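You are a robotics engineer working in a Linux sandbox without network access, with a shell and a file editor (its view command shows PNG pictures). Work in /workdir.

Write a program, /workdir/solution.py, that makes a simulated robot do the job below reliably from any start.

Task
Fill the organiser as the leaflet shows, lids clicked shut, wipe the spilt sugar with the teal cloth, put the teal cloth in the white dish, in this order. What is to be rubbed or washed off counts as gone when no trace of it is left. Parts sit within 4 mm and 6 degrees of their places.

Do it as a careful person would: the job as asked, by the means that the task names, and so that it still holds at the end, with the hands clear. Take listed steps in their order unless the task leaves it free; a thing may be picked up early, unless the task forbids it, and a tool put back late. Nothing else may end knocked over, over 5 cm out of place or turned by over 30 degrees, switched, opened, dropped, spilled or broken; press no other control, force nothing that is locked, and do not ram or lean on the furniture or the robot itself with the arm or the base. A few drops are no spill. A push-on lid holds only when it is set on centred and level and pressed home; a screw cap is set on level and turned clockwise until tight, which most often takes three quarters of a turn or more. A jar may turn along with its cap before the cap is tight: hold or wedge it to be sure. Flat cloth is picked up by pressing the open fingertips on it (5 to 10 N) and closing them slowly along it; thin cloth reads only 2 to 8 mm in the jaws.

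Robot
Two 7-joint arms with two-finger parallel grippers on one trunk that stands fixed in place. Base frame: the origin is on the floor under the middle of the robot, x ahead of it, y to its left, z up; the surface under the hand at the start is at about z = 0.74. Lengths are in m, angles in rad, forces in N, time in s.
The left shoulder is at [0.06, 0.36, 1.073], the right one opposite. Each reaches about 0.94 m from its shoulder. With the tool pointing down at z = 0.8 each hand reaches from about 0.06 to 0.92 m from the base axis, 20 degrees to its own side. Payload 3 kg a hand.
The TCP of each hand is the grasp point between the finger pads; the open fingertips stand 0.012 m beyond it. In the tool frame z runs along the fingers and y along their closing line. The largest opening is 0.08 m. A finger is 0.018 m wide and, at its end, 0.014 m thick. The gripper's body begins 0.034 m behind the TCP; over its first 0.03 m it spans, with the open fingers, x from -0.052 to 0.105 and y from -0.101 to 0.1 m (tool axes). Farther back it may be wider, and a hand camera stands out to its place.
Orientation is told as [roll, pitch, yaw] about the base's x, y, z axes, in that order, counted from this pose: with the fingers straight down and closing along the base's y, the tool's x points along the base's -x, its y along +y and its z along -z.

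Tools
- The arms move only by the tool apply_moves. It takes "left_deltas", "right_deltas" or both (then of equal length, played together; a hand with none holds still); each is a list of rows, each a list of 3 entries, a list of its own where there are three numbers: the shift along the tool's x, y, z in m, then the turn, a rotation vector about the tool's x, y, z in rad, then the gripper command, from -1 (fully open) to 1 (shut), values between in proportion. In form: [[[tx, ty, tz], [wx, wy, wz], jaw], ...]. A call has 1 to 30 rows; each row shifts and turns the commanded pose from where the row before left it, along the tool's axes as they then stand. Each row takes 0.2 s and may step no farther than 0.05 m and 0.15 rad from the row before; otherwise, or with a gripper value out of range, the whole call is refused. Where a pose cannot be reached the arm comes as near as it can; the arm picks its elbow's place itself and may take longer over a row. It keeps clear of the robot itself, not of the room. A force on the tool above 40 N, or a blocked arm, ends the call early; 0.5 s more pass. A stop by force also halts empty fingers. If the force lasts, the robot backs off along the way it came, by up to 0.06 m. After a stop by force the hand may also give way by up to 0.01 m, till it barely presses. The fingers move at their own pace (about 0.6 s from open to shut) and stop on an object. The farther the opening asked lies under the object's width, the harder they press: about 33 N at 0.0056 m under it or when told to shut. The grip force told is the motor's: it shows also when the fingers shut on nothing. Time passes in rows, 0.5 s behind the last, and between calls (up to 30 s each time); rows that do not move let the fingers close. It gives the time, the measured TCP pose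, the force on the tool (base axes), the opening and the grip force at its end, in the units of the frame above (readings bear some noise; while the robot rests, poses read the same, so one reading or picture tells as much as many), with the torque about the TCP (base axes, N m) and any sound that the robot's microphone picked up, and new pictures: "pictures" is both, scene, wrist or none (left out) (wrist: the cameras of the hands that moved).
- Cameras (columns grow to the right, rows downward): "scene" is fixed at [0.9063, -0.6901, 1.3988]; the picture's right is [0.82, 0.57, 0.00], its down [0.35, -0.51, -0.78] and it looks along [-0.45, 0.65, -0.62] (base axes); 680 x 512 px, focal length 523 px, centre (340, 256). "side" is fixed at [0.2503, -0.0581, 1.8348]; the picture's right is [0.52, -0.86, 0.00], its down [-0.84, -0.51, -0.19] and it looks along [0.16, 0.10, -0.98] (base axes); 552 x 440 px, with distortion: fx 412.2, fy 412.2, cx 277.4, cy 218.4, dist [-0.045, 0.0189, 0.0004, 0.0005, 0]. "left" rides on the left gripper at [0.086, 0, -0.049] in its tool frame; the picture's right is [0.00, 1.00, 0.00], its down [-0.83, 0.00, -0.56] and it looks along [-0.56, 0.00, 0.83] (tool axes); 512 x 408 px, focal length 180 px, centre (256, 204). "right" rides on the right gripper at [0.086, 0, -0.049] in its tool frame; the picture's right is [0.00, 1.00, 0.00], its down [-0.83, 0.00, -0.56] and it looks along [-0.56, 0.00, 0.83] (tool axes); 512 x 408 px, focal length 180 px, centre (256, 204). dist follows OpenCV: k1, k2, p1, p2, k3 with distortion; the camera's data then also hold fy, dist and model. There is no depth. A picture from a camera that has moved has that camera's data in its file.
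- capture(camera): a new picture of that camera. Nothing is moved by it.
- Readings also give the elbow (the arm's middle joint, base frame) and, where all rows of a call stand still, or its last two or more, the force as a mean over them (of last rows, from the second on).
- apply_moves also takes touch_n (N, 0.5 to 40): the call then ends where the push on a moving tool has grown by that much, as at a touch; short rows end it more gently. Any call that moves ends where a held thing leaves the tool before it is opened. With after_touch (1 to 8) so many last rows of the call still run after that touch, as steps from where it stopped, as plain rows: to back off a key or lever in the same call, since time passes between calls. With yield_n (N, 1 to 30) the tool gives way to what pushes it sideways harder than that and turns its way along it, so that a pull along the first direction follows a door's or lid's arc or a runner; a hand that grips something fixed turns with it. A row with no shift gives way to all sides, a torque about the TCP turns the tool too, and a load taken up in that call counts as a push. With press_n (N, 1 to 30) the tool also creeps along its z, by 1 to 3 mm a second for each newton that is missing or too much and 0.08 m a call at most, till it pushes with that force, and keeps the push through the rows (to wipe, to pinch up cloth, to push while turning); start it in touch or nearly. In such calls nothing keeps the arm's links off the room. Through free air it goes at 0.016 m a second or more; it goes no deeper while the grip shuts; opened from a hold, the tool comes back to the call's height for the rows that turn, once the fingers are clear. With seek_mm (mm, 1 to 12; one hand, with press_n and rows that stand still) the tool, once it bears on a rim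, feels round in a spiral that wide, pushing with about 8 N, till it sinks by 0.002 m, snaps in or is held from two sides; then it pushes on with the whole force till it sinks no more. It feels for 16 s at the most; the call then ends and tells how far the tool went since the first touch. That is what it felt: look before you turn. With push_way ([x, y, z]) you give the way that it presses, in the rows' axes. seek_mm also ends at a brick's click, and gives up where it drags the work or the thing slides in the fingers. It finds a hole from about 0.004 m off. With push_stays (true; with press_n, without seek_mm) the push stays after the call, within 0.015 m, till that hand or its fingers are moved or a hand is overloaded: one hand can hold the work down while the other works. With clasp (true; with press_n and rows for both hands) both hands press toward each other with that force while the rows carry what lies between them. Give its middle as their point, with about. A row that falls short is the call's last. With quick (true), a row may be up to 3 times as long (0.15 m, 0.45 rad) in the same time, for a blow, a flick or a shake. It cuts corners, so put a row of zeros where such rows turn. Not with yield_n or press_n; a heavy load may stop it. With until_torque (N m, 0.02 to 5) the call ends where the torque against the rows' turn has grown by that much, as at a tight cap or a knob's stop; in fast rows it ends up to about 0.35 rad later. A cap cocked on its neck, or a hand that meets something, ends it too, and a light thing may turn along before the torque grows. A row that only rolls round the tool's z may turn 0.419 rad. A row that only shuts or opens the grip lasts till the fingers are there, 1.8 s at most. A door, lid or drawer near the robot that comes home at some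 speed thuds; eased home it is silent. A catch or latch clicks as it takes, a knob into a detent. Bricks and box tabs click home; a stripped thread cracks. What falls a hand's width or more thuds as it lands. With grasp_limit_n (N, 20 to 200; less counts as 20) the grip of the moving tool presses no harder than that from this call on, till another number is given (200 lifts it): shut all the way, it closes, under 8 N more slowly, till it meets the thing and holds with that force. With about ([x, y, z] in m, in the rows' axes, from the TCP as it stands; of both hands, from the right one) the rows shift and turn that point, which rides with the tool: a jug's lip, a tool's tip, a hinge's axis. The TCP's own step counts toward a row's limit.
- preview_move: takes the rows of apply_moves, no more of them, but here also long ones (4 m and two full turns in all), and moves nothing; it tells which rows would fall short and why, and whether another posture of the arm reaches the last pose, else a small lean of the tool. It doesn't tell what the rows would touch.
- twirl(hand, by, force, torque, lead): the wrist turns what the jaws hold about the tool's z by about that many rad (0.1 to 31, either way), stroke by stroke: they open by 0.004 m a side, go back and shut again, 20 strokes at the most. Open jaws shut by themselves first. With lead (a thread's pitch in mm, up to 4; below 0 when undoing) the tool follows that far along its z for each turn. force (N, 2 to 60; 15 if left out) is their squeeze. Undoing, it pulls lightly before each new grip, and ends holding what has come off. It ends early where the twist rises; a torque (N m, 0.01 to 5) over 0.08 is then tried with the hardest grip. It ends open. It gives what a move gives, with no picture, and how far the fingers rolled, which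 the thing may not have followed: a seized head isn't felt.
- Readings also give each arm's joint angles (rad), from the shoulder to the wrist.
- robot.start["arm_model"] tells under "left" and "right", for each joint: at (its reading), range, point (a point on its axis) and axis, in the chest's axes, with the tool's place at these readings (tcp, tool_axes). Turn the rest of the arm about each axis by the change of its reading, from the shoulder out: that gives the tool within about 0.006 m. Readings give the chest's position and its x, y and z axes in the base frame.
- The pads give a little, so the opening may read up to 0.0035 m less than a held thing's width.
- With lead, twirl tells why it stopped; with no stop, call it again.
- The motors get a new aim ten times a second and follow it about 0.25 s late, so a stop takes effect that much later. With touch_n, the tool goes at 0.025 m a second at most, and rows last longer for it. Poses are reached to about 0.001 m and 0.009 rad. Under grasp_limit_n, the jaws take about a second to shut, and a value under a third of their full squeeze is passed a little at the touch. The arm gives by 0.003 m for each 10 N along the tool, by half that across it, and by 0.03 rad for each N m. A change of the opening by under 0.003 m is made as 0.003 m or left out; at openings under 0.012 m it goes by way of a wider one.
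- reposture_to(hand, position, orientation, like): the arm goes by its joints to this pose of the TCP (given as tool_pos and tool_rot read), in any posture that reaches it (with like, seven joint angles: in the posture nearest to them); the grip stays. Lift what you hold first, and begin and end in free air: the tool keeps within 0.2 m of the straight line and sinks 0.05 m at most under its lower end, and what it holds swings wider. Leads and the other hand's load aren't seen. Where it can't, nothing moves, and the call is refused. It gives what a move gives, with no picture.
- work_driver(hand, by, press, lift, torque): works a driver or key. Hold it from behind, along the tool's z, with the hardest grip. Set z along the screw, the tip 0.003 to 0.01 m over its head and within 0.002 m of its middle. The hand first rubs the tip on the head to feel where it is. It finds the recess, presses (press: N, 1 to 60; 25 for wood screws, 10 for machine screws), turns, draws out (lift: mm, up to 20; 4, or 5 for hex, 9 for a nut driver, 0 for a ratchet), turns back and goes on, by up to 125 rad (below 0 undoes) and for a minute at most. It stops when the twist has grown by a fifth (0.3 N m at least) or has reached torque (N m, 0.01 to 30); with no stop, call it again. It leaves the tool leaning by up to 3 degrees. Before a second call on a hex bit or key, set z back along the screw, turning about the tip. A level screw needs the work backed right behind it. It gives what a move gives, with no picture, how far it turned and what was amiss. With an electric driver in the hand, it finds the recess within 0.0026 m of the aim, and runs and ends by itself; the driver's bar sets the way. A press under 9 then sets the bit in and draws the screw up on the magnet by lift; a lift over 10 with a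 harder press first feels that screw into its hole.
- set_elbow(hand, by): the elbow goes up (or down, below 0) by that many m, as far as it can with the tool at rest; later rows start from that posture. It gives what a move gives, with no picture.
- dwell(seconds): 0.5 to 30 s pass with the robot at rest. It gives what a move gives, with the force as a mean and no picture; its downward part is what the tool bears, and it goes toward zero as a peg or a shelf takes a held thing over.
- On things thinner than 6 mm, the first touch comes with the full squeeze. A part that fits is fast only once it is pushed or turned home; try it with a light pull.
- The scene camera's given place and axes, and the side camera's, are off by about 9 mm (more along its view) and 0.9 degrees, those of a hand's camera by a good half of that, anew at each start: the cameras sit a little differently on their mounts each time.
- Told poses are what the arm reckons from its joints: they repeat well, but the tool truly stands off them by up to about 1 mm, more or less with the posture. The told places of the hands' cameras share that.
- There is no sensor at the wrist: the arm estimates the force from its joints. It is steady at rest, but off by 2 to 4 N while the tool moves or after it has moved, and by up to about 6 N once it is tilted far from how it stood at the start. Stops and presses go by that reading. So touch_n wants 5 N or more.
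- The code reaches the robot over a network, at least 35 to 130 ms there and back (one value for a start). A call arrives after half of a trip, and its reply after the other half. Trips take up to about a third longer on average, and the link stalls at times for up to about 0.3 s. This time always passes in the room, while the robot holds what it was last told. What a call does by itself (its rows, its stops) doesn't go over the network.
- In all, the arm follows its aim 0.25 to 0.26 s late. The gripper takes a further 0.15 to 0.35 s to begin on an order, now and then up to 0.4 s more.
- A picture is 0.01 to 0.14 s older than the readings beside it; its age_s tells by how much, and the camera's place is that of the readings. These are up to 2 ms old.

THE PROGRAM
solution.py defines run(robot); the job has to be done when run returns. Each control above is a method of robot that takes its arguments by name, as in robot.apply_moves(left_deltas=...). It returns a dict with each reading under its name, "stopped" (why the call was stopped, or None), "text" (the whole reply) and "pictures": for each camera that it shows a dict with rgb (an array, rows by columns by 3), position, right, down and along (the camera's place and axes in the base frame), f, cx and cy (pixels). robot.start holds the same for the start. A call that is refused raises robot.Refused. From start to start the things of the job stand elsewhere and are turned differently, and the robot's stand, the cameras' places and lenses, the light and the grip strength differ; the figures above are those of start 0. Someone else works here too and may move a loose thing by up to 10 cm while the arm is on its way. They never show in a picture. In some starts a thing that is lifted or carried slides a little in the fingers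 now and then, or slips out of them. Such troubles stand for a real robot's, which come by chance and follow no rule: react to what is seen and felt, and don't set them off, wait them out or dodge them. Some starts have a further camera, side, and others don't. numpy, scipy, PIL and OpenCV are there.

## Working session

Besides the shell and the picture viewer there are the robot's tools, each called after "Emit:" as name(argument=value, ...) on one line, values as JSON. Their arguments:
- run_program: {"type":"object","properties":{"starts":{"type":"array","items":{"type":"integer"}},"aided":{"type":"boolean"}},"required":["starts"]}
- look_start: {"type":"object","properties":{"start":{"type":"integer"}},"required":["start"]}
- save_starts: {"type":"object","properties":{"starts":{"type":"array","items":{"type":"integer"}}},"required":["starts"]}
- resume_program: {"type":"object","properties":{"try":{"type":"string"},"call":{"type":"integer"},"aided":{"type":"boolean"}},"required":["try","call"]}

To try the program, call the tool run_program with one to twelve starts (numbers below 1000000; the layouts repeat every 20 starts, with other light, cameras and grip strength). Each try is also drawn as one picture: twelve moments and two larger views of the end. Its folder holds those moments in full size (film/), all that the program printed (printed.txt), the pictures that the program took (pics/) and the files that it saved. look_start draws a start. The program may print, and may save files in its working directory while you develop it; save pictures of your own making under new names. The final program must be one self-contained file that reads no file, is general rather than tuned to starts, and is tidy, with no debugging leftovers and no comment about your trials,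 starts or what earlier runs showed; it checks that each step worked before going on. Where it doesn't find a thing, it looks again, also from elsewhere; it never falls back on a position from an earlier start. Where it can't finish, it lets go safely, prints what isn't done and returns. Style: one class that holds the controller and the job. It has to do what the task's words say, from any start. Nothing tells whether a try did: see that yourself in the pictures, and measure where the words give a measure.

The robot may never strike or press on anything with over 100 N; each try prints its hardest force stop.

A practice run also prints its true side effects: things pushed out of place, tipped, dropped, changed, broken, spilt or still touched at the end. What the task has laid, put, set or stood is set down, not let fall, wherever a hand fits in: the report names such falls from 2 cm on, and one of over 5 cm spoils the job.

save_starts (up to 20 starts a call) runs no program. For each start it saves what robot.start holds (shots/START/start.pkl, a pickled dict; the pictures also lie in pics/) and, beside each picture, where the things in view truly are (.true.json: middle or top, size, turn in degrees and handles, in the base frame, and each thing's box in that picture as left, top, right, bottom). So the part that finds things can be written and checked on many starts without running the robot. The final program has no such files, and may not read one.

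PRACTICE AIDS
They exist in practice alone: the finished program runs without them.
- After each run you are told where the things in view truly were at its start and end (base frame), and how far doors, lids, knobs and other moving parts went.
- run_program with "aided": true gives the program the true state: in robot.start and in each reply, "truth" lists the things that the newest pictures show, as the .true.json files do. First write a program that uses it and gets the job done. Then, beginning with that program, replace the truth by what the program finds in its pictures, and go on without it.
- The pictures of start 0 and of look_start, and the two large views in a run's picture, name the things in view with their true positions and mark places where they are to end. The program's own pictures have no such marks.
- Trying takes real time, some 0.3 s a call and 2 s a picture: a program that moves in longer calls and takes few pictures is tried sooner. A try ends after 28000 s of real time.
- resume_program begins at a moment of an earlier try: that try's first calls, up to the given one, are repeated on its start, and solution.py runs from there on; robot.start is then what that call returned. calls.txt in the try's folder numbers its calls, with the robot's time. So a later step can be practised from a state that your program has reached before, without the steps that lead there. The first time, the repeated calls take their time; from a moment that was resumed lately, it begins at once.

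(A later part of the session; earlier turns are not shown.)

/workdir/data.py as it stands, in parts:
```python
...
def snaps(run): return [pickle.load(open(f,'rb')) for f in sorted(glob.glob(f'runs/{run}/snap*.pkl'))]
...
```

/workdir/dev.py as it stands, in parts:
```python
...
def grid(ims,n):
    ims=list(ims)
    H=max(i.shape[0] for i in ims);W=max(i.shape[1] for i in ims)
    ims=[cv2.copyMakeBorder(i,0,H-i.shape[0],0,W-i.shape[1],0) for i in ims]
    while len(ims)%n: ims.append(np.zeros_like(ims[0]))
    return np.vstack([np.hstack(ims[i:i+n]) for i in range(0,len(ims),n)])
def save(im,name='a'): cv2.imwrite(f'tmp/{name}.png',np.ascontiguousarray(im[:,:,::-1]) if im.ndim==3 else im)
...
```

```bash
cd /workdir && cat expcore.py && cat expmain.py
```

```text
import pickle
LOG=open('log.txt','w')
def log(*a): LOG.write(' '.join(map(str,a))+'\n'); LOG.flush()
NAMES={'tissue holder':'holder','tissue pack':'pack','tissue cover':'cover','peach flask':'flask','soy sauce cruet':'soy','vinegar cruet':'vinegar','toothpick pot':'pot','toothpick cap':'cap','teal cloth':'cloth','white dish':'dish','leaflet':'leaflet','spilt sugar':'sugar'}
TILTS=(0,-0.15,0.15,-0.3,0.3,-0.45,0.45,0.6)
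class Job:
    def __init__(s,robot):
        s.robot=robot; s.reading=robot.start; s.opening={h:0.08 for h in HANDS}; s.table=0.74; s.poses={}; s.truth={}; s.n=0; s.held=None; s.active=None
        s.note(robot.start)
    def note(s,r):
        for t in r.get('truth') or []:
            if 'centre' not in t or t['name'] not in NAMES: continue
            n=NAMES[t['name']]; old=s.truth.get(n); s.truth[n]=t
            if old and n!=s.held and np.linalg.norm(np.subtract(old['centre'],t['centre']))>0.004: log('  MOVED',n,old['centre'],t['centre'],t.get('tilt'),'t',r.get('clock'))
            if n=='sugar': s.poses['tray']=pose_of((t['centre'][0]+0.175,t['centre'][1]+0.025,0.74))
            else: s.poses[n]=pose_of((*t['centre'][:2],t.get('foot_top_z',[0.74])[0]),yaw=np.radians(t.get('yaw',0)+(90 if n in('leaflet',) else 0)))
    def tool(s,h):
        roll,tilt,yaw=s.reading[h+'_tool_rot']; return tool_pose(s.reading[h+'_tool_pos'],yaw,tilt,roll)
    def send(s,h,rows,**k):
        for i in range(0,len(rows),30):
            r=s.reading=s.robot.apply_moves(**{h+'_deltas':rows[i:i+30]},**k); s.note(r)
            ex=[x[:230] for x in r['text'].split('\n') if not x.startswith(('left_','right_','clock','chest','left joints','right joints','stops so far')) and 'changed by as much' not in x]
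            log('  ',h[0],r['clock'],r[h+'_tool_pos'],r[h+'_tool_rot'],'F',r[h+'_wrist_force'],'w',r[h+'_grip_width'],r[h+'_grip_force'],'touch' if r['stopped'] else '',ex or '', (s.held,np.round(s.truth[s.held]['centre']-s.tool(h)[:3,3],4),s.truth[s.held].get('tilt')) if s.held else '')
            if r['stopped']: return False
        return True
    def jaw(s,h): return 1-2*s.opening[h]/0.08
    def move(s,h,*poses,pace=0.04,hold=0,**k):
        path=[s.tool(h)]
        for p in poses: path+=waypoints(h,path[-1],p,pace)
        return s.send(h,deltas(path+[path[-1]]*hold,s.jaw(h)),**k)
    def grip(s,h,w,**k):
        s.opening[h]=w; s.send(h,[[[0,0,0],[0,0,0],s.jaw(h)]],**k)
    def snap(s,h,tag):
        r=s.robot.capture(camera=h); s.note(r)
        d=dict(r['pictures'][h]); d['state']={k:v for k,v in s.reading.items() if k not in('pictures','arm_model','truth')}; d['truth']=dict(s.truth); d['cam']=h; d['tag']=tag; d['held']=s.held
        pickle.dump(d,open(f'snap{s.n:03d}.pkl','wb')); log('snap',s.n,h,tag); s.n+=1
    def obstacles(s,*out):
        return cKDTree(np.vstack([transform(p,SHAPES[n].points) for n,p in s.poses.items() if n not in out]))
    def clearance(s,tree,h,pose,opening,load=None,limit=0.03):
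        body=transform(pose,HAND_POINTS)
        pts=[body]+[transform(pose@f,FINGER_POINTS) for f in finger_poses(opening)]
        if load is not None: pts.append(transform(pose,load))
        gap=tree.query(np.vstack(pts),distance_upper_bound=limit)[0].min()
        w=wrist_centre(h,pose); arm=w+np.outer([0,0.15,0.3,0.45],SHOULDERS[h]-w)
        return min(gap,limit,body[:,2].min()-s.table,tree.query(arm)[0].min()-0.085)
    def route(s,h,start,end,opening,name=None,load=None,floor=0):
        tree=s.obstacles(name)
        for rise,pull in sorted(itertools.product(np.arange(0,0.35,0.02),(0,0.08,0.16)),key=lambda x:x[0]+0.3*x[1]):
            z=max(start[2,3],end[2,3],floor)+rise
            a=raised(start,z-start[2,3]); b=raised(end,z-end[2,3])
            c=[a,shifted(a,(-pull,0,0)),shifted(b,(-pull,0,0)),b] if pull else [a,b]
            path=[a]+[p for u,v in zip(c,c[1:]) for p in waypoints(h,u,v,0.02)]
            if all(s.clearance(tree,h,p,opening,load,0.02)>=0.02 for p in path): return c+[end]
    def reaches(s,h,poses):
        path=[s.tool(h)]
        for p in poses: path+=waypoints(h,path[-1],p,0.25,0.9)
        r=s.robot.preview_move(**{h+'_deltas':deltas(path,s.jaw(h))})
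        if 'fall short' in r['text']: log('   preview',r['text'][:200])
        return 'fall short' not in r['text']
    def grasps(s,h,name,base,tilt,tree,opening):
        p=PARTS[name]; height=p.tip+FINGERTIP*np.cos(tilt)+0.009*abs(np.sin(tilt)); out=[]
        own=cKDTree(SHAPES[name].points)
        if own.query(transform(tool_pose((0,0,height),0,tilt),HAND_POINTS))[0].min()<0.005: return out
        for spin in np.arange(0,2*np.pi-0.01,SHAPES[name].turn or np.pi/18):
            pose=base@tool_pose((0,0,height),spin,tilt); cost=strain(h,pose)
            if cost==np.inf: continue
            gap=s.clearance(tree,h,pose,opening,limit=0.02)
            if gap>0.005: out.append((cost+(0.02-gap)**2*1e4,pose,gap))
        return sorted(out,key=lambda x:x[0])
    def plan(s,name,goal):
        p=PARTS[name]; tree=s.obstacles(name); tree2=s.obstacles(name,*{'holder':['tray'],'pack':['holder','tray'],'cover':['holder','pack'],'cap':['pot']}.get(name,[])); plans=[]
        for h in HANDS:
            for tilt in TILTS:
                B=s.grasps(h,name,goal,tilt,tree2,p.width+0.012)
                A=s.grasps(h,name,s.poses[name],tilt,tree,min(0.08,p.width+0.024)) if B else []
                for a in A:
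                    for b in B:
                        plans.append((a[0]+b[0]+1.5*abs(tilt)+0.1*abs(wrist_turn(h,a[1])[0]-wrist_turn(h,b[1])[0]),h,tilt,a,b))
        plans.sort(key=lambda x:x[0]); bad=set(); log('plans',name,len(plans))
        for c,h,tilt,a,b in plans:
            if id(a) in bad or id(b) in bad: continue
            s.use(h)
            if len(bad)>15: break
            if not s.reaches(h,[raised(a[1],0.12),a[1]]): bad.add(id(a)); continue
            if not s.reaches(h,[raised(a[1],0.12),a[1],raised(a[1],0.1),raised(b[1],0.1),b[1]]): bad.add(id(b)); continue
            log('PLAN',name,h,'cost %.2f tilt %.2f yaw %.2f -> %.2f gaps %.4f %.4f'%(c,tilt,wrist_turn(h,a[1])[0],wrist_turn(h,b[1])[0],a[2],b[2]))
            return h,a[1],b[1]
    def travel(s,h,end,**k):
        s.move(h,*s.route(h,s.tool(h),end,s.opening[h],floor=0.9),**k)
    def park(s,h):
        s.travel(h,tool_pose((0.36,HANDS[h]*0.52,1.08),0))
    def use(s,h):
        if s.active not in (None,h): s.park(s.active)
        s.active=h
    def view(s,cam,yaw,tilt):
        t=tool_pose((0,0,0),yaw,tilt); return shifted(t,cam-(t@CAMERA_MOUNT)[:3,3])
    def fill(s,name,last):
        p=PARTS[name]; goal=s.poses['tray']@p.seat; relay=False
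        for attempt in range(3):
            plan=s.plan(name,goal)
            if not plan and name=='holder':
                goal=pose_of(s.poses['tray'][:3,3]+(-0.08,0.2,0),yaw=np.pi/2); plan=s.plan(name,goal); log('RELAY holder'); relay=True
            if not plan: log('NOPLAN',name); return last
            h,a,b=plan
            last=h; was=s.poses[name].copy()
            s.opening[h]=min(0.08,p.width+0.024)
            s.travel(h,raised(a,0.12)); s.snap(h,name+' high')
            if np.abs(was-s.poses[name]).max()>0.004: continue
            s.move(h,raised(a,SHAPES[name].height-p.tip+0.012)); s.snap(h,name+' low')
            if np.abs(was-s.poses[name]).max()>0.004: continue
            s.move(h,a,pace=0.01,hold=1)
            if np.abs(was-s.poses[name]).max()>0.004: s.move(h,raised(a,0.12)); continue
            break
        s.grip(h,0,grasp_limit_n=p.squeeze); s.held=name
        hold=inverse(s.tool(h))@s.poses[name]; load=transform(hold,SHAPES[name].points)
        c=inverse(a)@was; d=(hold-c)[:3,3]; d[1]=0; b=shifted(b,-b[:3,:3]@d)
        ok=s.move(h,raised(a,0.03),pace=0.015); s.snap(h,name+' lifted')
        ok=ok and s.move(h,*s.route(h,s.tool(h),raised(b,p.sink+0.025),p.width,name,load),pace=0.03)
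        if ok: ok=s.move(h,raised(b,p.sink+0.005),pace=0.01,hold=1)
        s.snap(h,name+' hover')
        if ok:
            d=goal[:2,3]-s.truth[name]['centre'][:2]
            if np.abs(d).max()>0.0012:
                log('SLID',name,d,s.truth[name]); b=shifted(b,(*d,0)); s.move(h,raised(b,p.sink+0.005),pace=0.01,hold=1); s.snap(h,name+' hover')
        if s.reading[h+'_grip_width']<p.width-0.008 or not ok:
            log('LOST',name,s.truth[name]); s.reading=s.robot.dwell(seconds=3); s.note(s.reading); log(s.truth[name]); s.held=None
            s.opening[h]=0.08; s.move(h,raised(s.tool(h),0.12)); s.snap(h,name+' lost')
            if s.truth[name]['tilt']>5:
                c=np.array(s.truth[name]['centre']); s.poses[name]=pose_of(c-(0,0,0.03))
                for turn in (-0.9,0,0.9):
                    o=c-SHOULDERS[h]; yaw=np.arctan2(o[1],o[0])+turn
                    t=tool_pose((0,0,0),yaw,0.3)@CAMERA_MOUNT; v=s.view(c-t[:3,2]*0.28,yaw,0.3)
                    if strain(h,v)<1 and s.clearance(s.obstacles(),h,v,0.08)>=0.03: s.travel(h,v,hold=1); s.snap(h,name+' lying')
                return h
            return s.fill(name,h)
        s.move(h,raised(b,-0.004),pace=0.002,touch_n=8)
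        err=s.tool(h)[2,3]-b[2,3]; log('depth',name,round(err,4))
        if err>0.005:
            s.send(h,[[[0,0,0],[0,0,0],1]]*3,press_n=10,seek_mm=4,push_way=list(b[2,:3]*-1)); err=s.tool(h)[2,3]-b[2,3]; log('depth seek',name,round(err,4))
        if p.lid and err<0.005:
            for f in (10,15,20,25,30):
                if 'snap' in s.reading['text']: break
                s.send(h,[[[0,0,0],[0,0,0],1]]*3,press_n=f,push_way=list(b[2,:3]*-1))
            log('CLICK',name,'snap' in s.reading['text'],f,s.reading[h+'_wrist_force'])
        s.grip(h,p.width+0.012); s.move(h,raised(s.tool(h),0.12)); s.held=None; s.snap(h,name+' placed')
        log('RESULT',name,np.round((s.poses[name]-goal)[:3,3],4))
        if relay: return s.fill(name,h)
        return h
    def cloth_poses(s,h,base,z,spins):
        out=[]; tree=s.obstacles('cloth','dish')
        for spin in spins:
            pose=tool_pose((*base[:2,3],z),heading(base)+spin)
            c=strain(h,pose); g=s.clearance(tree,h,pose,0.08)
            if c<np.inf and g>0.01: out.append((c-g*10+0.1*abs(wrapped(heading(base)+spin)),pose))
        return [p for c,p in sorted(out,key=lambda x:x[0])]
    def cloth(s):
        h='left'; s.use(h); s.opening[h]=0.08
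        a=s.cloth_poses(h,s.poses['cloth'],0.755,np.arange(4)*np.pi/2)[0]
        s.travel(h,raised(a,0.14)); s.snap(h,'cloth high')
        a=s.cloth_poses(h,s.poses['cloth'],0.755,np.arange(4)*np.pi/2)[0]
        s.move(h,raised(a,0.02)); s.move(h,a,pace=0.002,touch_n=6)
        s.opening[h]=0; s.held='cloth'
        s.send(h,[[[0,0,0],[0,0,0],float(j)] for j in list(np.linspace(-1,1,13)[1:])+[1]*3],press_n=8,grasp_limit_n=200)
        s.move(h,raised(s.tool(h),0.10),pace=0.02); s.snap(h,'cloth lifted')
        c=np.array(s.truth['sugar']['centre']); c[2]=0.76
        s.travel(h,tool_pose(c+(0,0.0,0.16))); s.snap(h,'sugar before')
        s.move(h,tool_pose(c+(-0.01,0.10,0.08)),tool_pose(c+(-0.01,0.10,0.015)))
        s.move(h,tool_pose(c+(-0.01,0.10,-0.005)),pace=0.002,touch_n=6)
        c[2]=s.tool(h)[2,3]
        s.move(h,tool_pose(c+(-0.01,-0.10,0)),pace=0.015,press_n=6); c[2]=s.tool(h)[2,3]
        s.move(h,tool_pose(c+(0.015,-0.10,0)),tool_pose(c+(0.015,0.10,0)),pace=0.015,press_n=6)
        s.move(h,raised(s.tool(h),0.16),pace=0.02); s.snap(h,'sugar after')
        c[2]=0.76
        goals=[p for p in s.cloth_poses(h,s.poses['dish'],0.775,np.arange(12)*np.pi/6) if s.reaches(h,[raised(p,0.12),p])]
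        if not goals:
            log('RELAY cloth')
            s.move(h,tool_pose(c+(0,0,0.12)),tool_pose(c+(0,0,0.015))); s.move(h,tool_pose(c+(0,0,-0.005)),pace=0.002,touch_n=6)
            s.grip(h,0.03); s.move(h,raised(s.tool(h),0.14),pace=0.02); s.held=None; s.snap(h,'cloth down')
            h='right'; s.use(h); s.opening[h]=0.08
            s.travel(h,tool_pose(c+(0,0,0.14))); s.snap(h,'cloth again')
            c[:2]=s.truth['cloth']['centre'][:2]
            s.move(h,tool_pose(c+(0,0,0.02))); s.move(h,tool_pose(c+(0,0,-0.0055)),pace=0.002,touch_n=6)
            s.opening[h]=0; s.held='cloth'
            s.send(h,[[[0,0,0],[0,0,0],float(j)] for j in list(np.linspace(-1,1,13)[1:])+[1]*3],grasp_limit_n=200,**({'press_n':8} if s.reading['stopped'] else {}))
            s.move(h,raised(s.tool(h),0.10),pace=0.02); s.snap(h,'cloth lifted')
            goals=[p for p in s.cloth_poses(h,s.poses['dish'],0.775,np.arange(12)*np.pi/6) if s.reaches(h,[raised(p,0.12),p])]
        b=goals[0]
        s.move(h,*s.route(h,s.tool(h),raised(b,0.12),0.01,'cloth',block(0.13,0.08,0,0.06).points,floor=0.9)); s.snap(h,'dish high')
        b[:2,3]=s.poses['dish'][:2,3]
        s.move(h,raised(b,0.12),raised(b,0.01)); s.move(h,raised(b,-0.018),pace=0.002,touch_n=6)
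        s.grip(h,0.04); s.move(h,raised(s.tool(h),0.14),pace=0.02); s.held=None; s.snap(h,'cloth placed'); log('CLOTH',s.truth['cloth'],s.truth['dish'])
def run(robot):
    s=Job(robot)
    for h,side in HANDS.items(): s.move(h,raised(s.tool(h),1.1-s.tool(h)[2,3]),tool_pose((0.36,side*0.52,1.08),0))
    for h,side in HANDS.items():
        for cam,tilt in (((0.42,0.30,1.15),0.55),((0.60,0.28,1.15),0.45),((0.47,0,1.15),0.45)):
            s.move(h,s.view(np.array(cam)*(1,side,1),0,tilt),hold=1); s.snap(h,'survey')
        c=s.poses['tray'][:3,3]
        for turn,tilt,dist in ((-1.5,0.1,0.30),(-0.7,0.5,0.26),(0,0.0,0.26),(0.7,0.5,0.30),(1.5,0.1,0.28)):
            o=c-SHOULDERS[h]; yaw=np.arctan2(o[1],o[0])+turn
            t=tool_pose((0,0,0),yaw,tilt)@CAMERA_MOUNT
            for back in (0,0.04,0.08,0.12,0.16):
                v=s.view(c-t[:3,2]*dist-unit(o*(1,1,0))*back,yaw,tilt)
                if strain(h,v)<1 and s.clearance(s.obstacles(),h,v,0.08)>=0.03:
                    s.travel(h,v,hold=1); s.snap(h,'calib'); break
        s.park(h)
    last=None
    try:
        for name in PARTS: last=s.fill(name,last)
    except StopIteration: return
    s.travel(last,s.view(s.poses['tray'][:3,3]+(-0.15,0,0.3),0,0.45)); s.snap(last,'end')
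    s.cloth()
```

```bash
cd /workdir && cat vt.py && cat data.py && cat dev.py && cat tv2.py && cat tv4.py && cat tp1.py && ls runs
```

```text
import time
exec(open('src/a_geometry.py').read()+open('src/b_vision.py').read()+open('src/c_planning.py').read())
from data import *
def tposes(c):
    out={}
    for n,t in c['truth'].items():
        if n=='sugar': out['tray']=pose_of((t['centre'][0]+0.175,t['centre'][1]+0.025,0.74))
        elif t.get('tilt',0)<2: out[n]=pose_of((*t['centre'][:2],t.get('foot_top_z',[0.74])[0] if n not in('leaflet','cloth') else 0.74),yaw=np.radians(t.get('yaw',0)+(90 if n=='leaflet' else 0)))
    return out
def mkviews(S,idx,corr=None):
    W={h:np.median([(w:=table_colour(c['rgb']))/w[1] for c in S[:16] if c['cam']==h],0) for h in HANDS}
    return [make_view(S[i]['cam'],S[i],W[S[i]['cam']]*table_colour(S[i]['rgb'])[1],S[i]['state'][S[i]['cam']+'_grip_width'],corr and corr[S[i]['cam']]) for i in idx]
def draw(v,scene,names=None,k=2,crop=None):
    im=cv2.resize(np.clip(v.image*(0.6+0.4*v.clear[...,None])*1.2,0,255).astype(np.uint8),None,fx=k,fy=k,interpolation=cv2.INTER_CUBIC)
    for n in names or scene:
        e,ch=visible_edges(v,n,scene)
        for p,c in zip(project(v,transform(scene[n],e[:,0])),ch): cv2.circle(im,tuple(np.round(((p+0.5)*k-0.5)*16).astype(int)),8,(0,255,0) if c>=0 else (255,0,255),-1,cv2.LINE_AA,4)
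    if crop:
        p=project(v,transform(scene[crop[0]],SHAPES[crop[0]].centre)); im=cv2.getRectSubPix(im,(crop[1],crop[2]),tuple(float(x) for x in np.clip(p*k,0,(512*k,408*k))))
    return im
def vec(P): return np.r_[P[:3,3]*1000,np.degrees(Rotation.from_matrix(P[:3,:3]).as_rotvec())]
np.set_printoptions(suppress=True,precision=2,linewidth=200)
def fit_pose(V,n,sc,slack,reaches=(7,4,3,2,2)): return fit_scene(V,sc,{n:slack},reaches)[0][n]
def tpose(t,n): return pose_of((*t['centre'][:2],t['centre'][2]-t['size'][2]/2),yaw=np.radians(t['yaw']))
def tex(run): return {h:small_motion(cal(run,h)[:6]) for h in HANDS}
import os,sys,glob,pickle,numpy as np,cv2
from dev import save,grid
NAMES={'tissue holder':'holder','tissue pack':'pack','tissue cover':'cover','peach flask':'flask','soy sauce cruet':'soy','vinegar cruet':'vinegar','toothpick pot':'pot','toothpick cap':'cap','teal cloth':'cloth','white dish':'dish','leaflet':'leaflet','spilt sugar':'sugar'}
RUNS=[os.path.basename(d) for d in sorted(glob.glob('runs/01[12]_*'))]+['010_start2']
def snaps(run): return [pickle.load(open(f,'rb')) for f in sorted(glob.glob(f'runs/{run}/snap*.pkl'))]
def cal(run,h): return np.load(f'tmp/cal_{run}_{h}.npy')
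import pickle,cv2,numpy as np,glob
from scipy.spatial.transform import Rotation as Rot
R0=np.diag([-1.,1,-1])
def rot(rpy): return Rot.from_euler('xyz',rpy).as_matrix()@R0
def load(run,i): return pickle.load(open(glob.glob(f'runs/{run}*/snap{i:03d}.pkl')[0],'rb'))
def proj(c,P):
    P=np.asarray(P,float)-c['position']
    z=P@c['along']
    return np.stack([c['cx']+c['f']*(P@c['right'])/z,c['cy']+c['f']*(P@c['down'])/z],-1)
def grid(ims,n):
    ims=list(ims)
    H=max(i.shape[0] for i in ims);W=max(i.shape[1] for i in ims)
    ims=[cv2.copyMakeBorder(i,0,H-i.shape[0],0,W-i.shape[1],0) for i in ims]
    while len(ims)%n: ims.append(np.zeros_like(ims[0]))
    return np.vstack([np.hstack(ims[i:i+n]) for i in range(0,len(ims),n)])
def save(im,name='a'): cv2.imwrite(f'tmp/{name}.png',np.ascontiguousarray(im[:,:,::-1]) if im.ndim==3 else im)
def ortho(c,O,U,V,ur,vr,res):
    u=np.arange(ur[0],ur[1],res);v=np.arange(vr[0],vr[1],res)
    P=O+u[None,:,None]*U+v[:,None,None]*V
    q=proj(c,P).astype(np.float32)-0.5
    return cv2.remap(c['rgb'],q[...,0],q[...,1],cv2.INTER_CUBIC)
def rule(im,ur,vr,res,step=0.02):
    for u in np.arange(np.ceil(ur[0]/step)*step,ur[1],step):
        x=int(round((u-ur[0])/res)); im[::4,min(x,im.shape[1]-1)]=(255,0,255); cv2.putText(im,'%d'%round(u*1000),(x+1,10),0,0.35,(255,255,0),1)
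    for v in np.arange(np.ceil(vr[0]/step)*step,vr[1],step):
        y=int(round((v-vr[0])/res)); im[min(y,im.shape[0]-1),::4]=(255,0,255); cv2.putText(im,'%d'%round(v*1000),(0,y-1),0,0.35,(255,255,0),1)
    return im
from scipy.optimize import least_squares
def fix(c,x):
    R=np.stack([c['right'],c['down'],c['along']],1); R=Rot.from_matrix(R).as_matrix()
    d=dict(c); d['position']=c['position']+R@x[:3]; R=R@Rot.from_rotvec(x[3:6]).as_matrix()
    d['right'],d['down'],d['along']=R.T
    return d
def back(c,q,z):
    q=np.asarray(q,float)
    d=c['along']+((q[...,0]-c['cx'])/c['f'])[...,None]*c['right']+((q[...,1]-c['cy'])/c['f'])[...,None]*c['down']
    return c['position']+d*((z-c['position'][2])/d[...,2])[...,None]
def top(c,z,xr,yr,res):
    return ortho(c,np.array([0,0,z]),np.array([0,1.,0]),np.array([1.,0,0]),yr,xr,res)
def texcal(cs,x0=None,verbose=True):
    x=np.zeros(7) if x0 is None else x0.copy(); res=0.001; xr=(0.25,0.85); yr=(-0.5,0.5)
    for it,S in enumerate((16,5,3)):
        O=[];M=[]
        for c in cs:
            k=fix(c,x); im=top(k,0.74+x[6],xr,yr,res).astype(np.float32)
            X,Y=np.meshgrid(np.arange(*xr,res),np.arange(*yr,res),indexing='ij'); P=np.stack([X,Y,0*X+0.74],-1)
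            v=P-k['position']; dep=v@k['along']; dist=np.linalg.norm(v,axis=-1)
            r,g,b=im[...,0]+1,im[...,1]+1,im[...,2]+1
            m=(b/r<0.45)&(g/r>0.62)&(g/r<0.88)&(r>50)&(dep>0.02)&(dep/k['f']*dist/(k['position'][2]-0.74)<0.0022)
            L=np.log(im.sum(2)+10); O.append(cv2.GaussianBlur(L,(0,0),1.2)-cv2.GaussianBlur(L,(0,0),5)); M.append(cv2.erode(m.astype(np.uint8),np.ones((49,49),np.uint8)))
        obs=[]
        for i in range(len(cs)):
            for j in range(i):
                for a in range(45,O[0].shape[0]-45,20):
                    for b in range(45,O[0].shape[1]-45,20):
                        if not(M[i][a,b] and M[j][a,b]): continue
                        T=O[i][a-18:a+19,b-18:b+19]; r=cv2.matchTemplate(O[j][a-18-S:a+19+S,b-18-S:b+19+S],T,cv2.TM_CCOEFF_NORMED)
                        u,w=np.unravel_index(r.argmax(),r.shape)
                        if r[u,w]<0.7 or u in(0,2*S) or w in(0,2*S): continue
                        g=np.array([r[u+1,w]-r[u-1,w],r[u,w+1]-r[u,w-1]])/2
                        hxy=(r[u+1,w+1]+r[u-1,w-1]-r[u+1,w-1]-r[u-1,w+1])/4
                        H=-np.array([[r[u+1,w]+r[u-1,w]-2*r[u,w],hxy],[hxy,r[u,w+1]+r[u,w-1]-2*r[u,w]]])
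                        e,V=np.linalg.eigh(H)
                        if e[0]<0.002: continue
                        d=np.array([u-S,w-S])+np.linalg.solve(H,g)
                        Pi=np.array([xr[0]+a*res,yr[0]+b*res,0.74+x[6]]); Pj=Pi+[d[0]*res,d[1]*res,0]
                        obs.append((i,j,proj(fix(cs[i],x),Pi),proj(fix(cs[j],x),Pj),(V*np.sqrt(e/0.2)).T))
        I=np.array([o[0] for o in obs]);J=np.array([o[1] for o in obs]);Qi=np.array([o[2] for o in obs]);Qj=np.array([o[3] for o in obs]);W=np.array([o[4] for o in obs])
        def f(x):
            A=np.zeros((len(obs),3));Bb=A.copy()
            for n,c in enumerate(cs):
                k=fix(c,x); A[I==n]=back(k,Qi[I==n],0.74+x[6]); Bb[J==n]=back(k,Qj[J==n],0.74+x[6])
            return np.einsum('nij,nj->ni',W,(A-Bb)[:,:2]).ravel()*1000
        s=least_squares(f,x,loss='cauchy',f_scale=1.0 if it==0 else 0.3,x_scale=0.001); x=s.x
        if verbose: print(len(obs),np.round(x[:3]*1000,2),np.round(np.degrees(x[3:6]),3),round(x[6]*1000,2),np.median(np.abs(s.fun)))
    return x
from vt import *
C=pickle.load(open('tmp/traycal.pkl','rb'))
def rests(n,step=np.pi/18):
    t=SHAPES[n].turn
    if n=='leaflet': return [pose_of(yaw=y) for y in np.arange(-0.7,0.71,0.035)]
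    return [pose_of(yaw=y) for y in (np.arange(0,t-0.01,step) if t else [0])]
good={n:[] for n in SHAPES}; bad={n:[] for n in SHAPES}
for run in RUNS[:int(sys.argv[1]) if len(sys.argv)>1 else 99]:
    S=snaps(run); T=tposes(S[15]); t0=time.time()
    idx=[i for i in range(16) if S[i]['tag'] in('survey',)]
    V=mkviews(S,idx,C[run]); 
    vol=colour_volume(V,(0.15,-0.85,0.74),(1.25,0.85,0.88)); O=table_outline(vol); al=inset(O,vol.grid)>0
    sc={'tray':C[run]['tray']}
    for n in ('leaflet','dish','cloth','cover','holder','pack','flask','soy','vinegar','pot','cap'):
        for m,P in sc.items(): al&=inset(transform(P,SHAPES[m].points[::7])[:,:2],vol.grid)<0.005
        res=[]
        for P in likely_poses(vol,n,rests(n),al,4):
            F=fit_pose(V,n,{**sc,n:P},(0.01,0.01,0,0,0,0.2 if SHAPES[n].turn else 0),reaches=(4,3,2,2) if n!='leaflet' else (8,6,4,3,2))
            d=(F-T[n])[:2,3]*1000; a=np.degrees(wrapped(heading(F)-heading(T[n]),SHAPES[n].turn)) if SHAPES[n].turn else 0
            ag=agreement(V,n,{**sc,n:F})[0]; co=colouring(V,n,{**sc,n:F})
            res.append((ag*co,ag,co,np.hypot(*d),a,F))
            if np.hypot(*d)>20: bad[n].append((ag*co,ag,co,np.hypot(*d)))
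        b=max(res,key=lambda x:x[0]); sc[n]=b[-1]; good[n].append(b[:5])
        if b[3]>5: print(run,n,np.array([r[:5] for r in res]))
    print(run,'%.1f'%(time.time()-t0))
for n in good:
    if good[n]: print('%-8s'%n,'min',np.min(good[n],0)[:3],'max',np.abs(good[n]).max(0),'worst false',np.array(max(bad[n])) if bad[n] else None)
from vt import *
C=pickle.load(open('tmp/traycal.pkl','rb'))
res={n:[] for n in PARTS}; ims=[]; rng=np.random.default_rng(0)
for run in RUNS:
    S=snaps(run); 
    for i,c in enumerate(S):
        if not c['tag'].endswith('hover') or c['state'][c['cam']+'_grip_width']<0.01: continue
        n=c['held']; T=tposes(c); T[n]=tpose(c['truth'][n],n)
        if np.linalg.norm(T[n][:2,3]-(T['tray']@PARTS[n].seat)[:2,3])>0.01: continue
        v=mkviews(S,[i],C[run])[0]
        ax=pose_of(yaw=heading(v.tool))[:3,:3]
        def err(s): 
            E=T['tray']@inverse(s['tray'])@s[n]; 
            return np.r_[(E-T[n])[:3,3]@ax*1000,np.degrees(Rotation.from_matrix(E[:3,:3]@T[n][:3,:3].T).as_rotvec()@ax)[1]]
        r=[]
        for off,reaches in (((0.001,0,0),(4,3,2,2)),((0.001,0,0),(12,8,5,3,2,2)),((0.002,0,0.005),(12,8,5,3,2,2))):
            sc=dict(T); sc['tray']=C[run]['tray']; sc[n]=shifted(T[n],v.tool[:3,:3]@off)
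            hold=(0.002,0.0005,0.003,0.003,0.02,0.003)
            b,cam=fit_scene([v],sc,{'tray':FIXED,n:hold},reaches,camera_slack=(0.001,)*3+(0.002,)*3,axes=v.tool)
            w=SimpleNamespace(**vars(v)); w.pose=v.pose@cam
            r+=[*err(b),agreement([w],n,b)[0]]
        res[n].append(r)
        if len(sys.argv)>1 and n==sys.argv[1]:
            print(run,np.array(r)); ims.append(draw(w,b,['tray',n],k=2,crop=(n,400,440)))
for n in res:
    r=np.array(res[n]); print('%-8s'%n,'%2d'%len(r),'mean',r.mean(0)); print('            std ',r.std(0))
if ims: save(grid(ims,4))
from vt import *
import json
def layout(k):
    tr={}
    for f in sorted(glob.glob(f'shots/{k}/pics/*.true.json')):
        d=json.load(open(f)); d=d if isinstance(d,list) else d.get('things',d)
        for t in d:
            if t['name'] in NAMES and 'centre' in t: tr[NAMES[t['name']]]=t
    sc=tposes({'truth':tr}); x,y=sc['tray'][:2,3]
    x0=x-0.3; table=np.array([(x0,y-0.6),(x0,y+0.6),(x0+0.7,y+0.6),(x0+0.7,y-0.6)])
    return sc,table
def show(p):
    f=lambda T:'%.2f/%.0f'%(wrist_turn(p.hand,T)[0],np.degrees(Rotation.from_matrix((T@FINGERS_DOWN)[:3,:3]).as_euler('xyz')[1]))
    return '%s %s c%.1f g%.1f %s>%s'%(p.name,p.hand[0],p.cost,p.hold.cost,f(p.pick),f(p.place))
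if __name__=='__main__':
  for k in map(int,sys.argv[1:]):
    sc,table=layout(k); t0=time.time(); out=[]
    for n in PARTS:
        pl=seat_plans(sc,n)
        if not pl:
            pl=relay_plans(sc,table,n)
            if pl: p=min(pl,key=lambda p:p.cost); out.append('RELAY '+show(p)+str(p.place[:2,3]))
            else: out.append('NOPLAN '+n)
        else:
            p=min(pl,key=lambda p:p.cost)
            if p.cost>2: out.append(show(p))
        sc[n]=seat_of(sc,n)
    print(k,len(sc),'%.0fs'%(time.time()-t0),' | '.join(out),flush=True)
002_start0
003_start0
004_start0
005_start0
006_start0
007_start0
008_start0
009_start0
010_start1
010_start10
010_start2
011_start1
011_start10
011_start6
012_start23
012_start24
012_start25
012_start27
012_start28
012_start29
012_start31
012_start32
013_start32
014_start32
015_start32
016_start32
017_start32
018_start32
019_start32
```

View /workdir/start0/pics/000_scene.png

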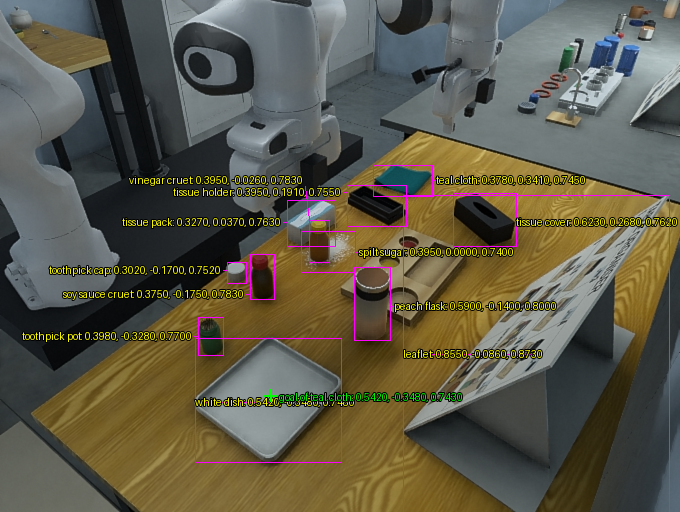

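```bash
cd /workdir && cat runs/012_start24/log.txt | cut -c1-260 | sed -n '1,400p' | grep -v "^snap" | tail -95
```

```text
   r 144.1 [0.6538, -0.1528, 0.8509] [0.0, -0.002, 1.22] F [0.5, 0.9, -3.6] w 0.0548 25.2 touch  ('flask', array([ 0.0002,  0.0008, -0.0449]), 0)
depth flask 0.0003
   r 145.6 [0.6538, -0.1528, 0.8509] [0.007, -0.003, 1.227] F [0.1, 1.7, -1.8] w 0.0676 0.1   ('flask', array([-0.0008,  0.0008, -0.0449]), 0)
   r 146.8 [0.653, -0.152, 0.9705] [0.007, -0.005, 1.227] F [0.6, 1.5, -3.4] w 0.0676 0.1   ('flask', array([ 0.    ,  0.    , -0.1645]), 0)
RESULT flask [-0.001  0.001  0.   ]
plans soy 13671
PLAN soy right cost 0.03 tilt 0.00 yaw 0.96 -> 1.05 gaps 0.0200 0.0200
   r 152.3 [0.4272, -0.3047, 0.9411] [-0.005, 0.0, 0.96] F [0.8, 1.0, -1.4] w 0.0517 0.1   
   r 153.7 [0.4271, -0.3031, 0.8497] [0.002, 0.007, 0.958] F [1.0, -0.7, -1.2] w 0.0517 0.0   
   r 155.2 [0.4272, -0.3045, 0.8193] [0.0, 0.0, 0.958] F [1.6, 0.2, -1.8] w 0.0517 0.0   
   r 156.9 [0.4272, -0.3042, 0.8195] [0.0, 0.0, 0.958] F [2.0, 0.3, -1.5] w 0.0285 24.3   
   r 158.2 [0.427, -0.3043, 0.8504] [-0.005, 0.0, 0.959] F [1.0, 1.4, -2.2] w 0.0285 25.0   ('soy', array([ 0.    ,  0.0003, -0.0364]), 0)
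   r 161.8 [0.5786, 0.003, 0.8638] [0.005, -0.001, 1.051] F [0.3, 1.1, -3.1] w 0.0285 25.3   ('soy', array([-0.0006,  0.001 , -0.0358]), 0)
   r 163.2 [0.5801, 0.0027, 0.8424] [-0.003, 0.0, 1.049] F [1.6, 0.4, -1.5] w 0.0285 24.9   ('soy', array([-0.0001,  0.0003, -0.0364]), 0)
   r 166.4 [0.5804, 0.0033, 0.8253] [0.0, 0.0, 1.049] F [0.1, 1.4, -1.1] w 0.0285 24.9 touch  ('soy', array([-0.0004,  0.0007, -0.0363]), 0)
depth soy -0.0002
   r 167.6 [0.5804, 0.0033, 0.8253] [0.0, 0.0, 1.049] F [0.2, 1.4, -1.2] w 0.0405 0.0   ('soy', array([-0.0004,  0.0007, -0.0363]), 0)
   r 168.8 [0.5801, 0.0026, 0.9452] [0.0, -0.002, 1.049] F [0.1, -0.2, -0.7] w 0.0405 0.0   ('soy', array([-1.000e-04,  1.400e-03, -1.562e-01]), 0)
RESULT soy [0.    0.001 0.   ]
plans vinegar 8624
   r 175.8 [0.3578, -0.5192, 1.0795] [0.002, 0.005, 0.0] F [1.2, -0.3, -0.5] w 0.0405 0.2   
PLAN vinegar left cost 0.02 tilt 0.00 yaw -1.68 -> -1.57 gaps 0.0200 0.0200
   l 180.9 [0.4374, -0.0588, 0.9401] [0.0, 0.0, -1.674] F [0.1, 2.9, -2.2] w 0.052 0.0   
   l 182.2 [0.4377, -0.0592, 0.8505] [0.0, 0.0, -1.674] F [-0.7, 1.7, -3.8] w 0.052 0.0   
   l 183.9 [0.4369, -0.0588, 0.8198] [0.0, 0.0, -1.674] F [1.3, 0.6, -2.6] w 0.052 0.0   
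   l 185.1 [0.4369, -0.0588, 0.8199] [-0.002, 0.0, -1.674] F [1.3, 0.6, -2.5] w 0.0281 25.2   
   l 186.3 [0.4363, -0.0591, 0.8499] [0.0, 0.0, -1.674] F [-1.0, 0.6, -3.3] w 0.0281 25.1   ('vinegar', array([-0.0003,  0.0001, -0.0369]), 0)
   l 188.4 [0.5798, -0.0757, 0.863] [0.002, -0.002, -1.578] F [-0.1, 2.6, -1.5] w 0.0281 24.7   ('vinegar', array([ 0.0002, -0.0003, -0.037 ]), 0)
   l 189.8 [0.5802, -0.0747, 0.8428] [0.002, -0.002, -1.569] F [0.9, 1.4, -3.5] w 0.0281 25.4   ('vinegar', array([-0.0002, -0.0003, -0.0368]), 0)
   l 193.0 [0.5808, -0.0753, 0.826] [-0.005, 0.003, -1.569] F [-0.3, 1.2, -1.2] w 0.0281 25.5 touch  ('vinegar', array([-0.0008, -0.0007, -0.037 ]), 0)
depth vinegar 0.0001
   l 194.2 [0.5808, -0.0753, 0.826] [-0.004, 0.002, -1.569] F [-0.4, 1.0, -1.4] w 0.04 0.0   ('vinegar', array([-0.0008, -0.0007, -0.037 ]), 0)
   l 195.4 [0.5799, -0.075, 0.9467] [-0.004, 0.002, -1.569] F [-0.3, 1.7, -3.1] w 0.04 0.0   ('vinegar', array([ 1.000e-04, -1.000e-03, -1.577e-01]), 0)
RESULT vinegar [ 0.    -0.001  0.   ]
plans pot 640
   l 202.1 [0.3601, 0.5211, 1.0789] [0.003, 0.0, 0.0] F [0.4, -0.2, -1.8] w 0.04 0.0   
PLAN pot right cost 0.92 tilt -0.45 yaw 0.65 -> 0.70 gaps 0.0200 0.0154
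   r 205.6 [0.4788, -0.4705, 0.9028] [0.005, -0.45, 0.644] F [-0.3, 1.7, 0.4] w 0.0585 0.0   
   r 206.7 [0.4787, -0.4694, 0.8287] [-0.005, -0.454, 0.649] F [1.8, 2.1, 0.0] w 0.0585 0.1   
   r 208.6 [0.4794, -0.4706, 0.7833] [0.002, -0.442, 0.646] F [0.8, 3.3, -1.2] w 0.0585 0.0   
   r 210.7 [0.4795, -0.4705, 0.7833] [0.002, -0.442, 0.646] F [0.9, 3.3, -1.2] w 0.0329 25.1   
   r 211.9 [0.4788, -0.4701, 0.8136] [-0.004, -0.452, 0.648] F [0.4, 1.0, -1.3] w 0.0329 24.9   ('pot', array([ 0.0002,  0.0001, -0.0126]), 1)
   r 216.4 [0.5815, -0.1534, 0.8273] [0.003, -0.454, 0.694] F [1.3, 1.1, -1.7] w 0.0329 24.6   ('pot', array([-0.0005,  0.0004, -0.0133]), 1)
   r 217.8 [0.5804, -0.1533, 0.8057] [0.0, -0.446, 0.697] F [1.0, 2.1, -0.8] w 0.0329 25.0   ('pot', array([-0.0004,  0.0003, -0.0127]), 0)
   r 221.0 [0.5812, -0.1526, 0.7894] [0.0, -0.446, 0.697] F [2.2, 1.3, -0.7] w 0.0329 25.3 touch  ('pot', array([-0.0002, -0.0004, -0.0124]), 0)
depth pot 0.0001
   r 222.2 [0.5813, -0.1526, 0.7894] [0.0, -0.446, 0.697] F [2.1, 1.2, -0.6] w 0.0457 0.2   ('pot', array([-0.0003, -0.0004, -0.0124]), 0)
   r 223.4 [0.58, -0.1533, 0.9094] [0.002, -0.445, 0.695] F [0.9, 0.8, -2.0] w 0.0457 0.1   ('pot', array([ 0.001 ,  0.0003, -0.1324]), 0)
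RESULT pot [0.001 0.    0.   ]
plans cap 1437
PLAN cap right cost 0.80 tilt -0.45 yaw 0.68 -> 0.70 gaps 0.0189 0.0173
   r 228.0 [0.553, -0.329, 0.8787] [-0.002, -0.454, 0.682] F [0.8, 1.0, -1.4] w 0.0588 0.0   
   r 229.3 [0.5521, -0.3287, 0.7898] [-0.002, -0.454, 0.684] F [0.1, 2.4, -1.2] w 0.0588 0.1   
   r 231.0 [0.5515, -0.3292, 0.7591] [-0.004, -0.445, 0.684] F [1.7, 1.2, -0.5] w 0.0588 0.0   
   r 232.9 [0.5515, -0.3293, 0.7591] [-0.004, -0.445, 0.684] F [1.7, 1.4, -0.4] w 0.034 25.5   
   r 233.9 [0.5521, -0.3294, 0.7885] [0.0, -0.454, 0.681] F [0.9, 3.0, -2.1] w 0.034 25.2   ('cap', array([ 0.0009,  0.0004, -0.0075]), 1)
   r 236.6 [0.5808, -0.1526, 0.8523] [0.003, -0.452, 0.694] F [-0.1, 2.5, 0.3] w 0.034 25.1   ('cap', array([ 0.0002,  0.0006, -0.0073]), 1)
   r 238.0 [0.5792, -0.1536, 0.8303] [0.002, -0.443, 0.695] F [0.1, 2.3, 0.2] w 0.034 25.0   ('cap', array([-0.0002,  0.0006, -0.0073]), 0)
   r 241.5 [0.5796, -0.1533, 0.8102] [-0.002, -0.449, 0.701] F [1.1, 0.5, 0.6] w 0.034 25.6 touch  ('cap', array([ 0.0004,  0.0003, -0.0072]), 0)
depth cap 0.0011
   r 242.7 [0.5794, -0.1533, 0.8092] [-0.004, -0.452, 0.703] F [0.0, 1.0, 10.4] w 0.034 25.5  ['heard: snap'] ('cap', array([ 0.0006,  0.0003, -0.0072]), 0)
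CLICK cap True 15 [0.0, 1.0, 10.4]
   r 244.1 [0.5792, -0.1533, 0.8091] [0.0, -0.449, 0.702] F [1.6, 0.8, -1.4] w 0.0469 0.0   ('cap', array([-0.0002,  0.0003, -0.0071]), 0)
   r 245.3 [0.5781, -0.1532, 0.9253] [0.0, -0.447, 0.703] F [0.0, 1.6, -1.0] w 0.0469 0.1   ('cap', array([ 0.0009,  0.0002, -0.1233]), 0)
RESULT cap [-0.001  0.     0.   ]
   r 248.2 [0.5274, -0.0751, 0.959] [0.004, 0.447, 0.002] F [-0.6, -0.4, -1.7] w 0.0469 0.1   
   r 252.5 [0.359, -0.5202, 1.0806] [-0.002, 0.002, 0.003] F [0.7, 1.2, -1.7] w 0.0469 0.1   
   l 256.4 [0.4279, 0.2405, 0.8949] [0.003, 0.0, -0.002] F [-1.1, 2.3, -0.6] w 0.08 0.1   
   l 257.7 [0.4283, 0.2417, 0.7747] [-0.002, -0.002, 0.0] F [-0.7, 1.1, -1.1] w 0.08 0.1   
   l 260.4 [0.4288, 0.2406, 0.7597] [0.0, -0.004, 0.0] F [-1.5, 2.2, -0.1] w 0.08 0.2 touch  
   l 264.9 [0.4294, 0.2402, 0.759] [-0.002, -0.007, 0.0] F [0.1, 0.2, 8.6] w 0.013 24.8   ('cloth', array([-0.0004, -0.0002, -0.007 ]), None)
   l 266.5 [0.4285, 0.2404, 0.8559] [0.0, -0.003, 0.0] F [-0.3, -0.2, -3.0] w 0.0127 25.2   ('cloth', array([-0.0015,  0.0006, -0.0109]), None)
   l 269.6 [0.4456, -0.0996, 0.9198] [-0.002, 0.004, -0.002] F [0.0, -0.6, -2.1] w 0.0127 25.0   ('cloth', array([-0.0006,  0.0006, -0.0118]), None)
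   l 271.8 [0.4353, 0.0005, 0.775] [0.004, -0.001, 0.007] F [1.5, 2.2, -1.5] w 0.0126 25.2   ('cloth', array([-0.0003,  0.0005, -0.011 ]), None)
   l 274.6 [0.4353, -0.001, 0.7617] [0.0, -0.002, 0.002] F [-0.2, 1.1, 1.1] w 0.0126 24.6 touch  ('cloth', array([-0.0013,  0.001 , -0.0077]), None)
   l 278.0 [0.4356, -0.199, 0.761] [-0.002, 0.0, -0.005] F [0.1, 3.6, 5.8] w 0.0127 24.4   ('cloth', array([-0.0016,  0.001 , -0.008 ]), None)
   l 281.8 [0.4596, -0.0015, 0.7608] [-0.005, -0.002, -0.002] F [-1.0, -3.3, 7.0] w 0.0126 24.9   ('cloth', array([-0.0016,  0.0015, -0.0078]), None)
   l 284.2 [0.4591, 0.0, 0.9177] [-0.002, 0.003, 0.002] F [0.6, 1.1, -2.8] w 0.0126 24.7   ('cloth', array([-0.0011,  0.001 , -0.0107]), None)
RELAY cloth
   l 286.1 [0.4448, -0.1007, 0.7746] [-0.002, 0.002, 0.0] F [-0.9, 2.2, -2.6] w 0.0126 24.5   ('cloth', array([-0.0008,  0.0007, -0.0106]), None)
   l 288.6 [0.4454, -0.1001, 0.7622] [0.0, 0.002, 0.002] F [-1.1, 1.4, 1.2] w 0.0124 24.9 touch  ('cloth', array([-0.0014,  0.0011, -0.0082]), None)
   l 289.8 [0.4448, -0.0996, 0.7613] [0.0, 0.002, 0.002] F [-0.9, 1.7, -0.8] w 0.0295 0.0   ('cloth', array([-0.0018,  0.0016, -0.0083]), None)
   l 292.0 [0.4454, -0.0997, 0.9018] [-0.002, 0.002, 0.002] F [0.1, 1.0, -1.8] w 0.0295 0.0   ('cloth', array([-0.0014,  0.0057, -0.1488]), None)
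   l 297.1 [0.3619, 0.5184, 1.0825] [0.005, -0.005, -0.004] F [0.0, 1.2, -2.8] w 0.0295 0.2   
   r 301.8 [0.4455, -0.0998, 0.8996] [0.0, 0.0, 0.0] F [0.1, 0.5, -1.0] w 0.08 0.2   
   r 303.2 [0.4442, -0.0938, 0.7802] [0.0, 0.0, 0.002] F [1.9, 1.0, -0.7] w 0.08 0.0   
   r 306.4 [0.4442, -0.0936, 0.7564] [0.002, -0.002, 0.002] F [0.2, 0.1, 2.5] w 0.08 0.1   
   r 311.9 [0.4443, -0.0938, 0.7562] [0.005, 0.0, 0.002] F [0.6, -0.8, 1.6] w 0.013 24.9   ('cloth', array([-0.0003,  0.0008,  0.0028]), None)
   r 313.5 [0.4431, -0.0941, 0.8543] [0.003, 0.002, 0.0] F [0.0, 0.4, -2.0] w 0.013 25.1   ('cloth', array([-0.0001,  0.0001,  0.0027]), None)
   r 318.9 [0.707, -0.3782, 0.8962] [-0.001, -0.002, -0.106] F [0.9, 1.0, -1.3] w 0.013 24.3   ('cloth', array([0.    , 0.0012, 0.0028]), None)
   r 320.4 [0.7066, -0.378, 0.7851] [-0.002, -0.005, -0.106] F [-1.3, 0.5, 0.1] w 0.013 24.4   ('cloth', array([-0.0006,  0.001 ,  0.0029]), None)
   r 324.3 [0.7071, -0.3778, 0.7601] [0.004, 0.005, -0.105] F [-0.1, 0.5, 0.2] w 0.013 24.1 touch  ('cloth', array([-0.0001,  0.0008,  0.0039]), None)
   r 325.5 [0.7063, -0.3785, 0.7598] [0.002, 0.005, -0.103] F [0.9, 0.6, 0.3] w 0.0399 0.1   ('cloth', array([-0.0003,  0.0005,  0.0032]), None)
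   r 327.7 [0.7062, -0.3786, 0.8992] [0.004, 0.005, -0.105] F [1.8, -0.2, -1.9] w 0.04 0.1   ('cloth', array([-0.0012, -0.0004, -0.1362]), None)
CLOTH {'name': 'teal cloth', 'centre': [0.705, -0.379, 0.763], 'corners': [[0.661, -0.342, 0.745], [0.661, -0.419, 0.745], [0.749, -0.419, 0.75], [0.754, -0.343, 0.75]], 'top_z': 0.787, 'own_corners': [[0.661, -0.342, 0.745], [0.653, -0.352, 0.747], [0.649, -0
```

```bash
cd /workdir && cat > tmp/s1.py <<'E'
import sys; sys.path.insert(0,'.')
from vt import *
ims=[]
for run in ('012_start25','012_start27','012_start28'):
    S=snaps(run)
    for c in S:
        if c['tag'] in('cloth high','sugar before','sugar after','cloth placed'): ims.append(c['rgb'])
save(grid(ims,4))
E
python tmp/s1.py
```

```text
(no output)
```

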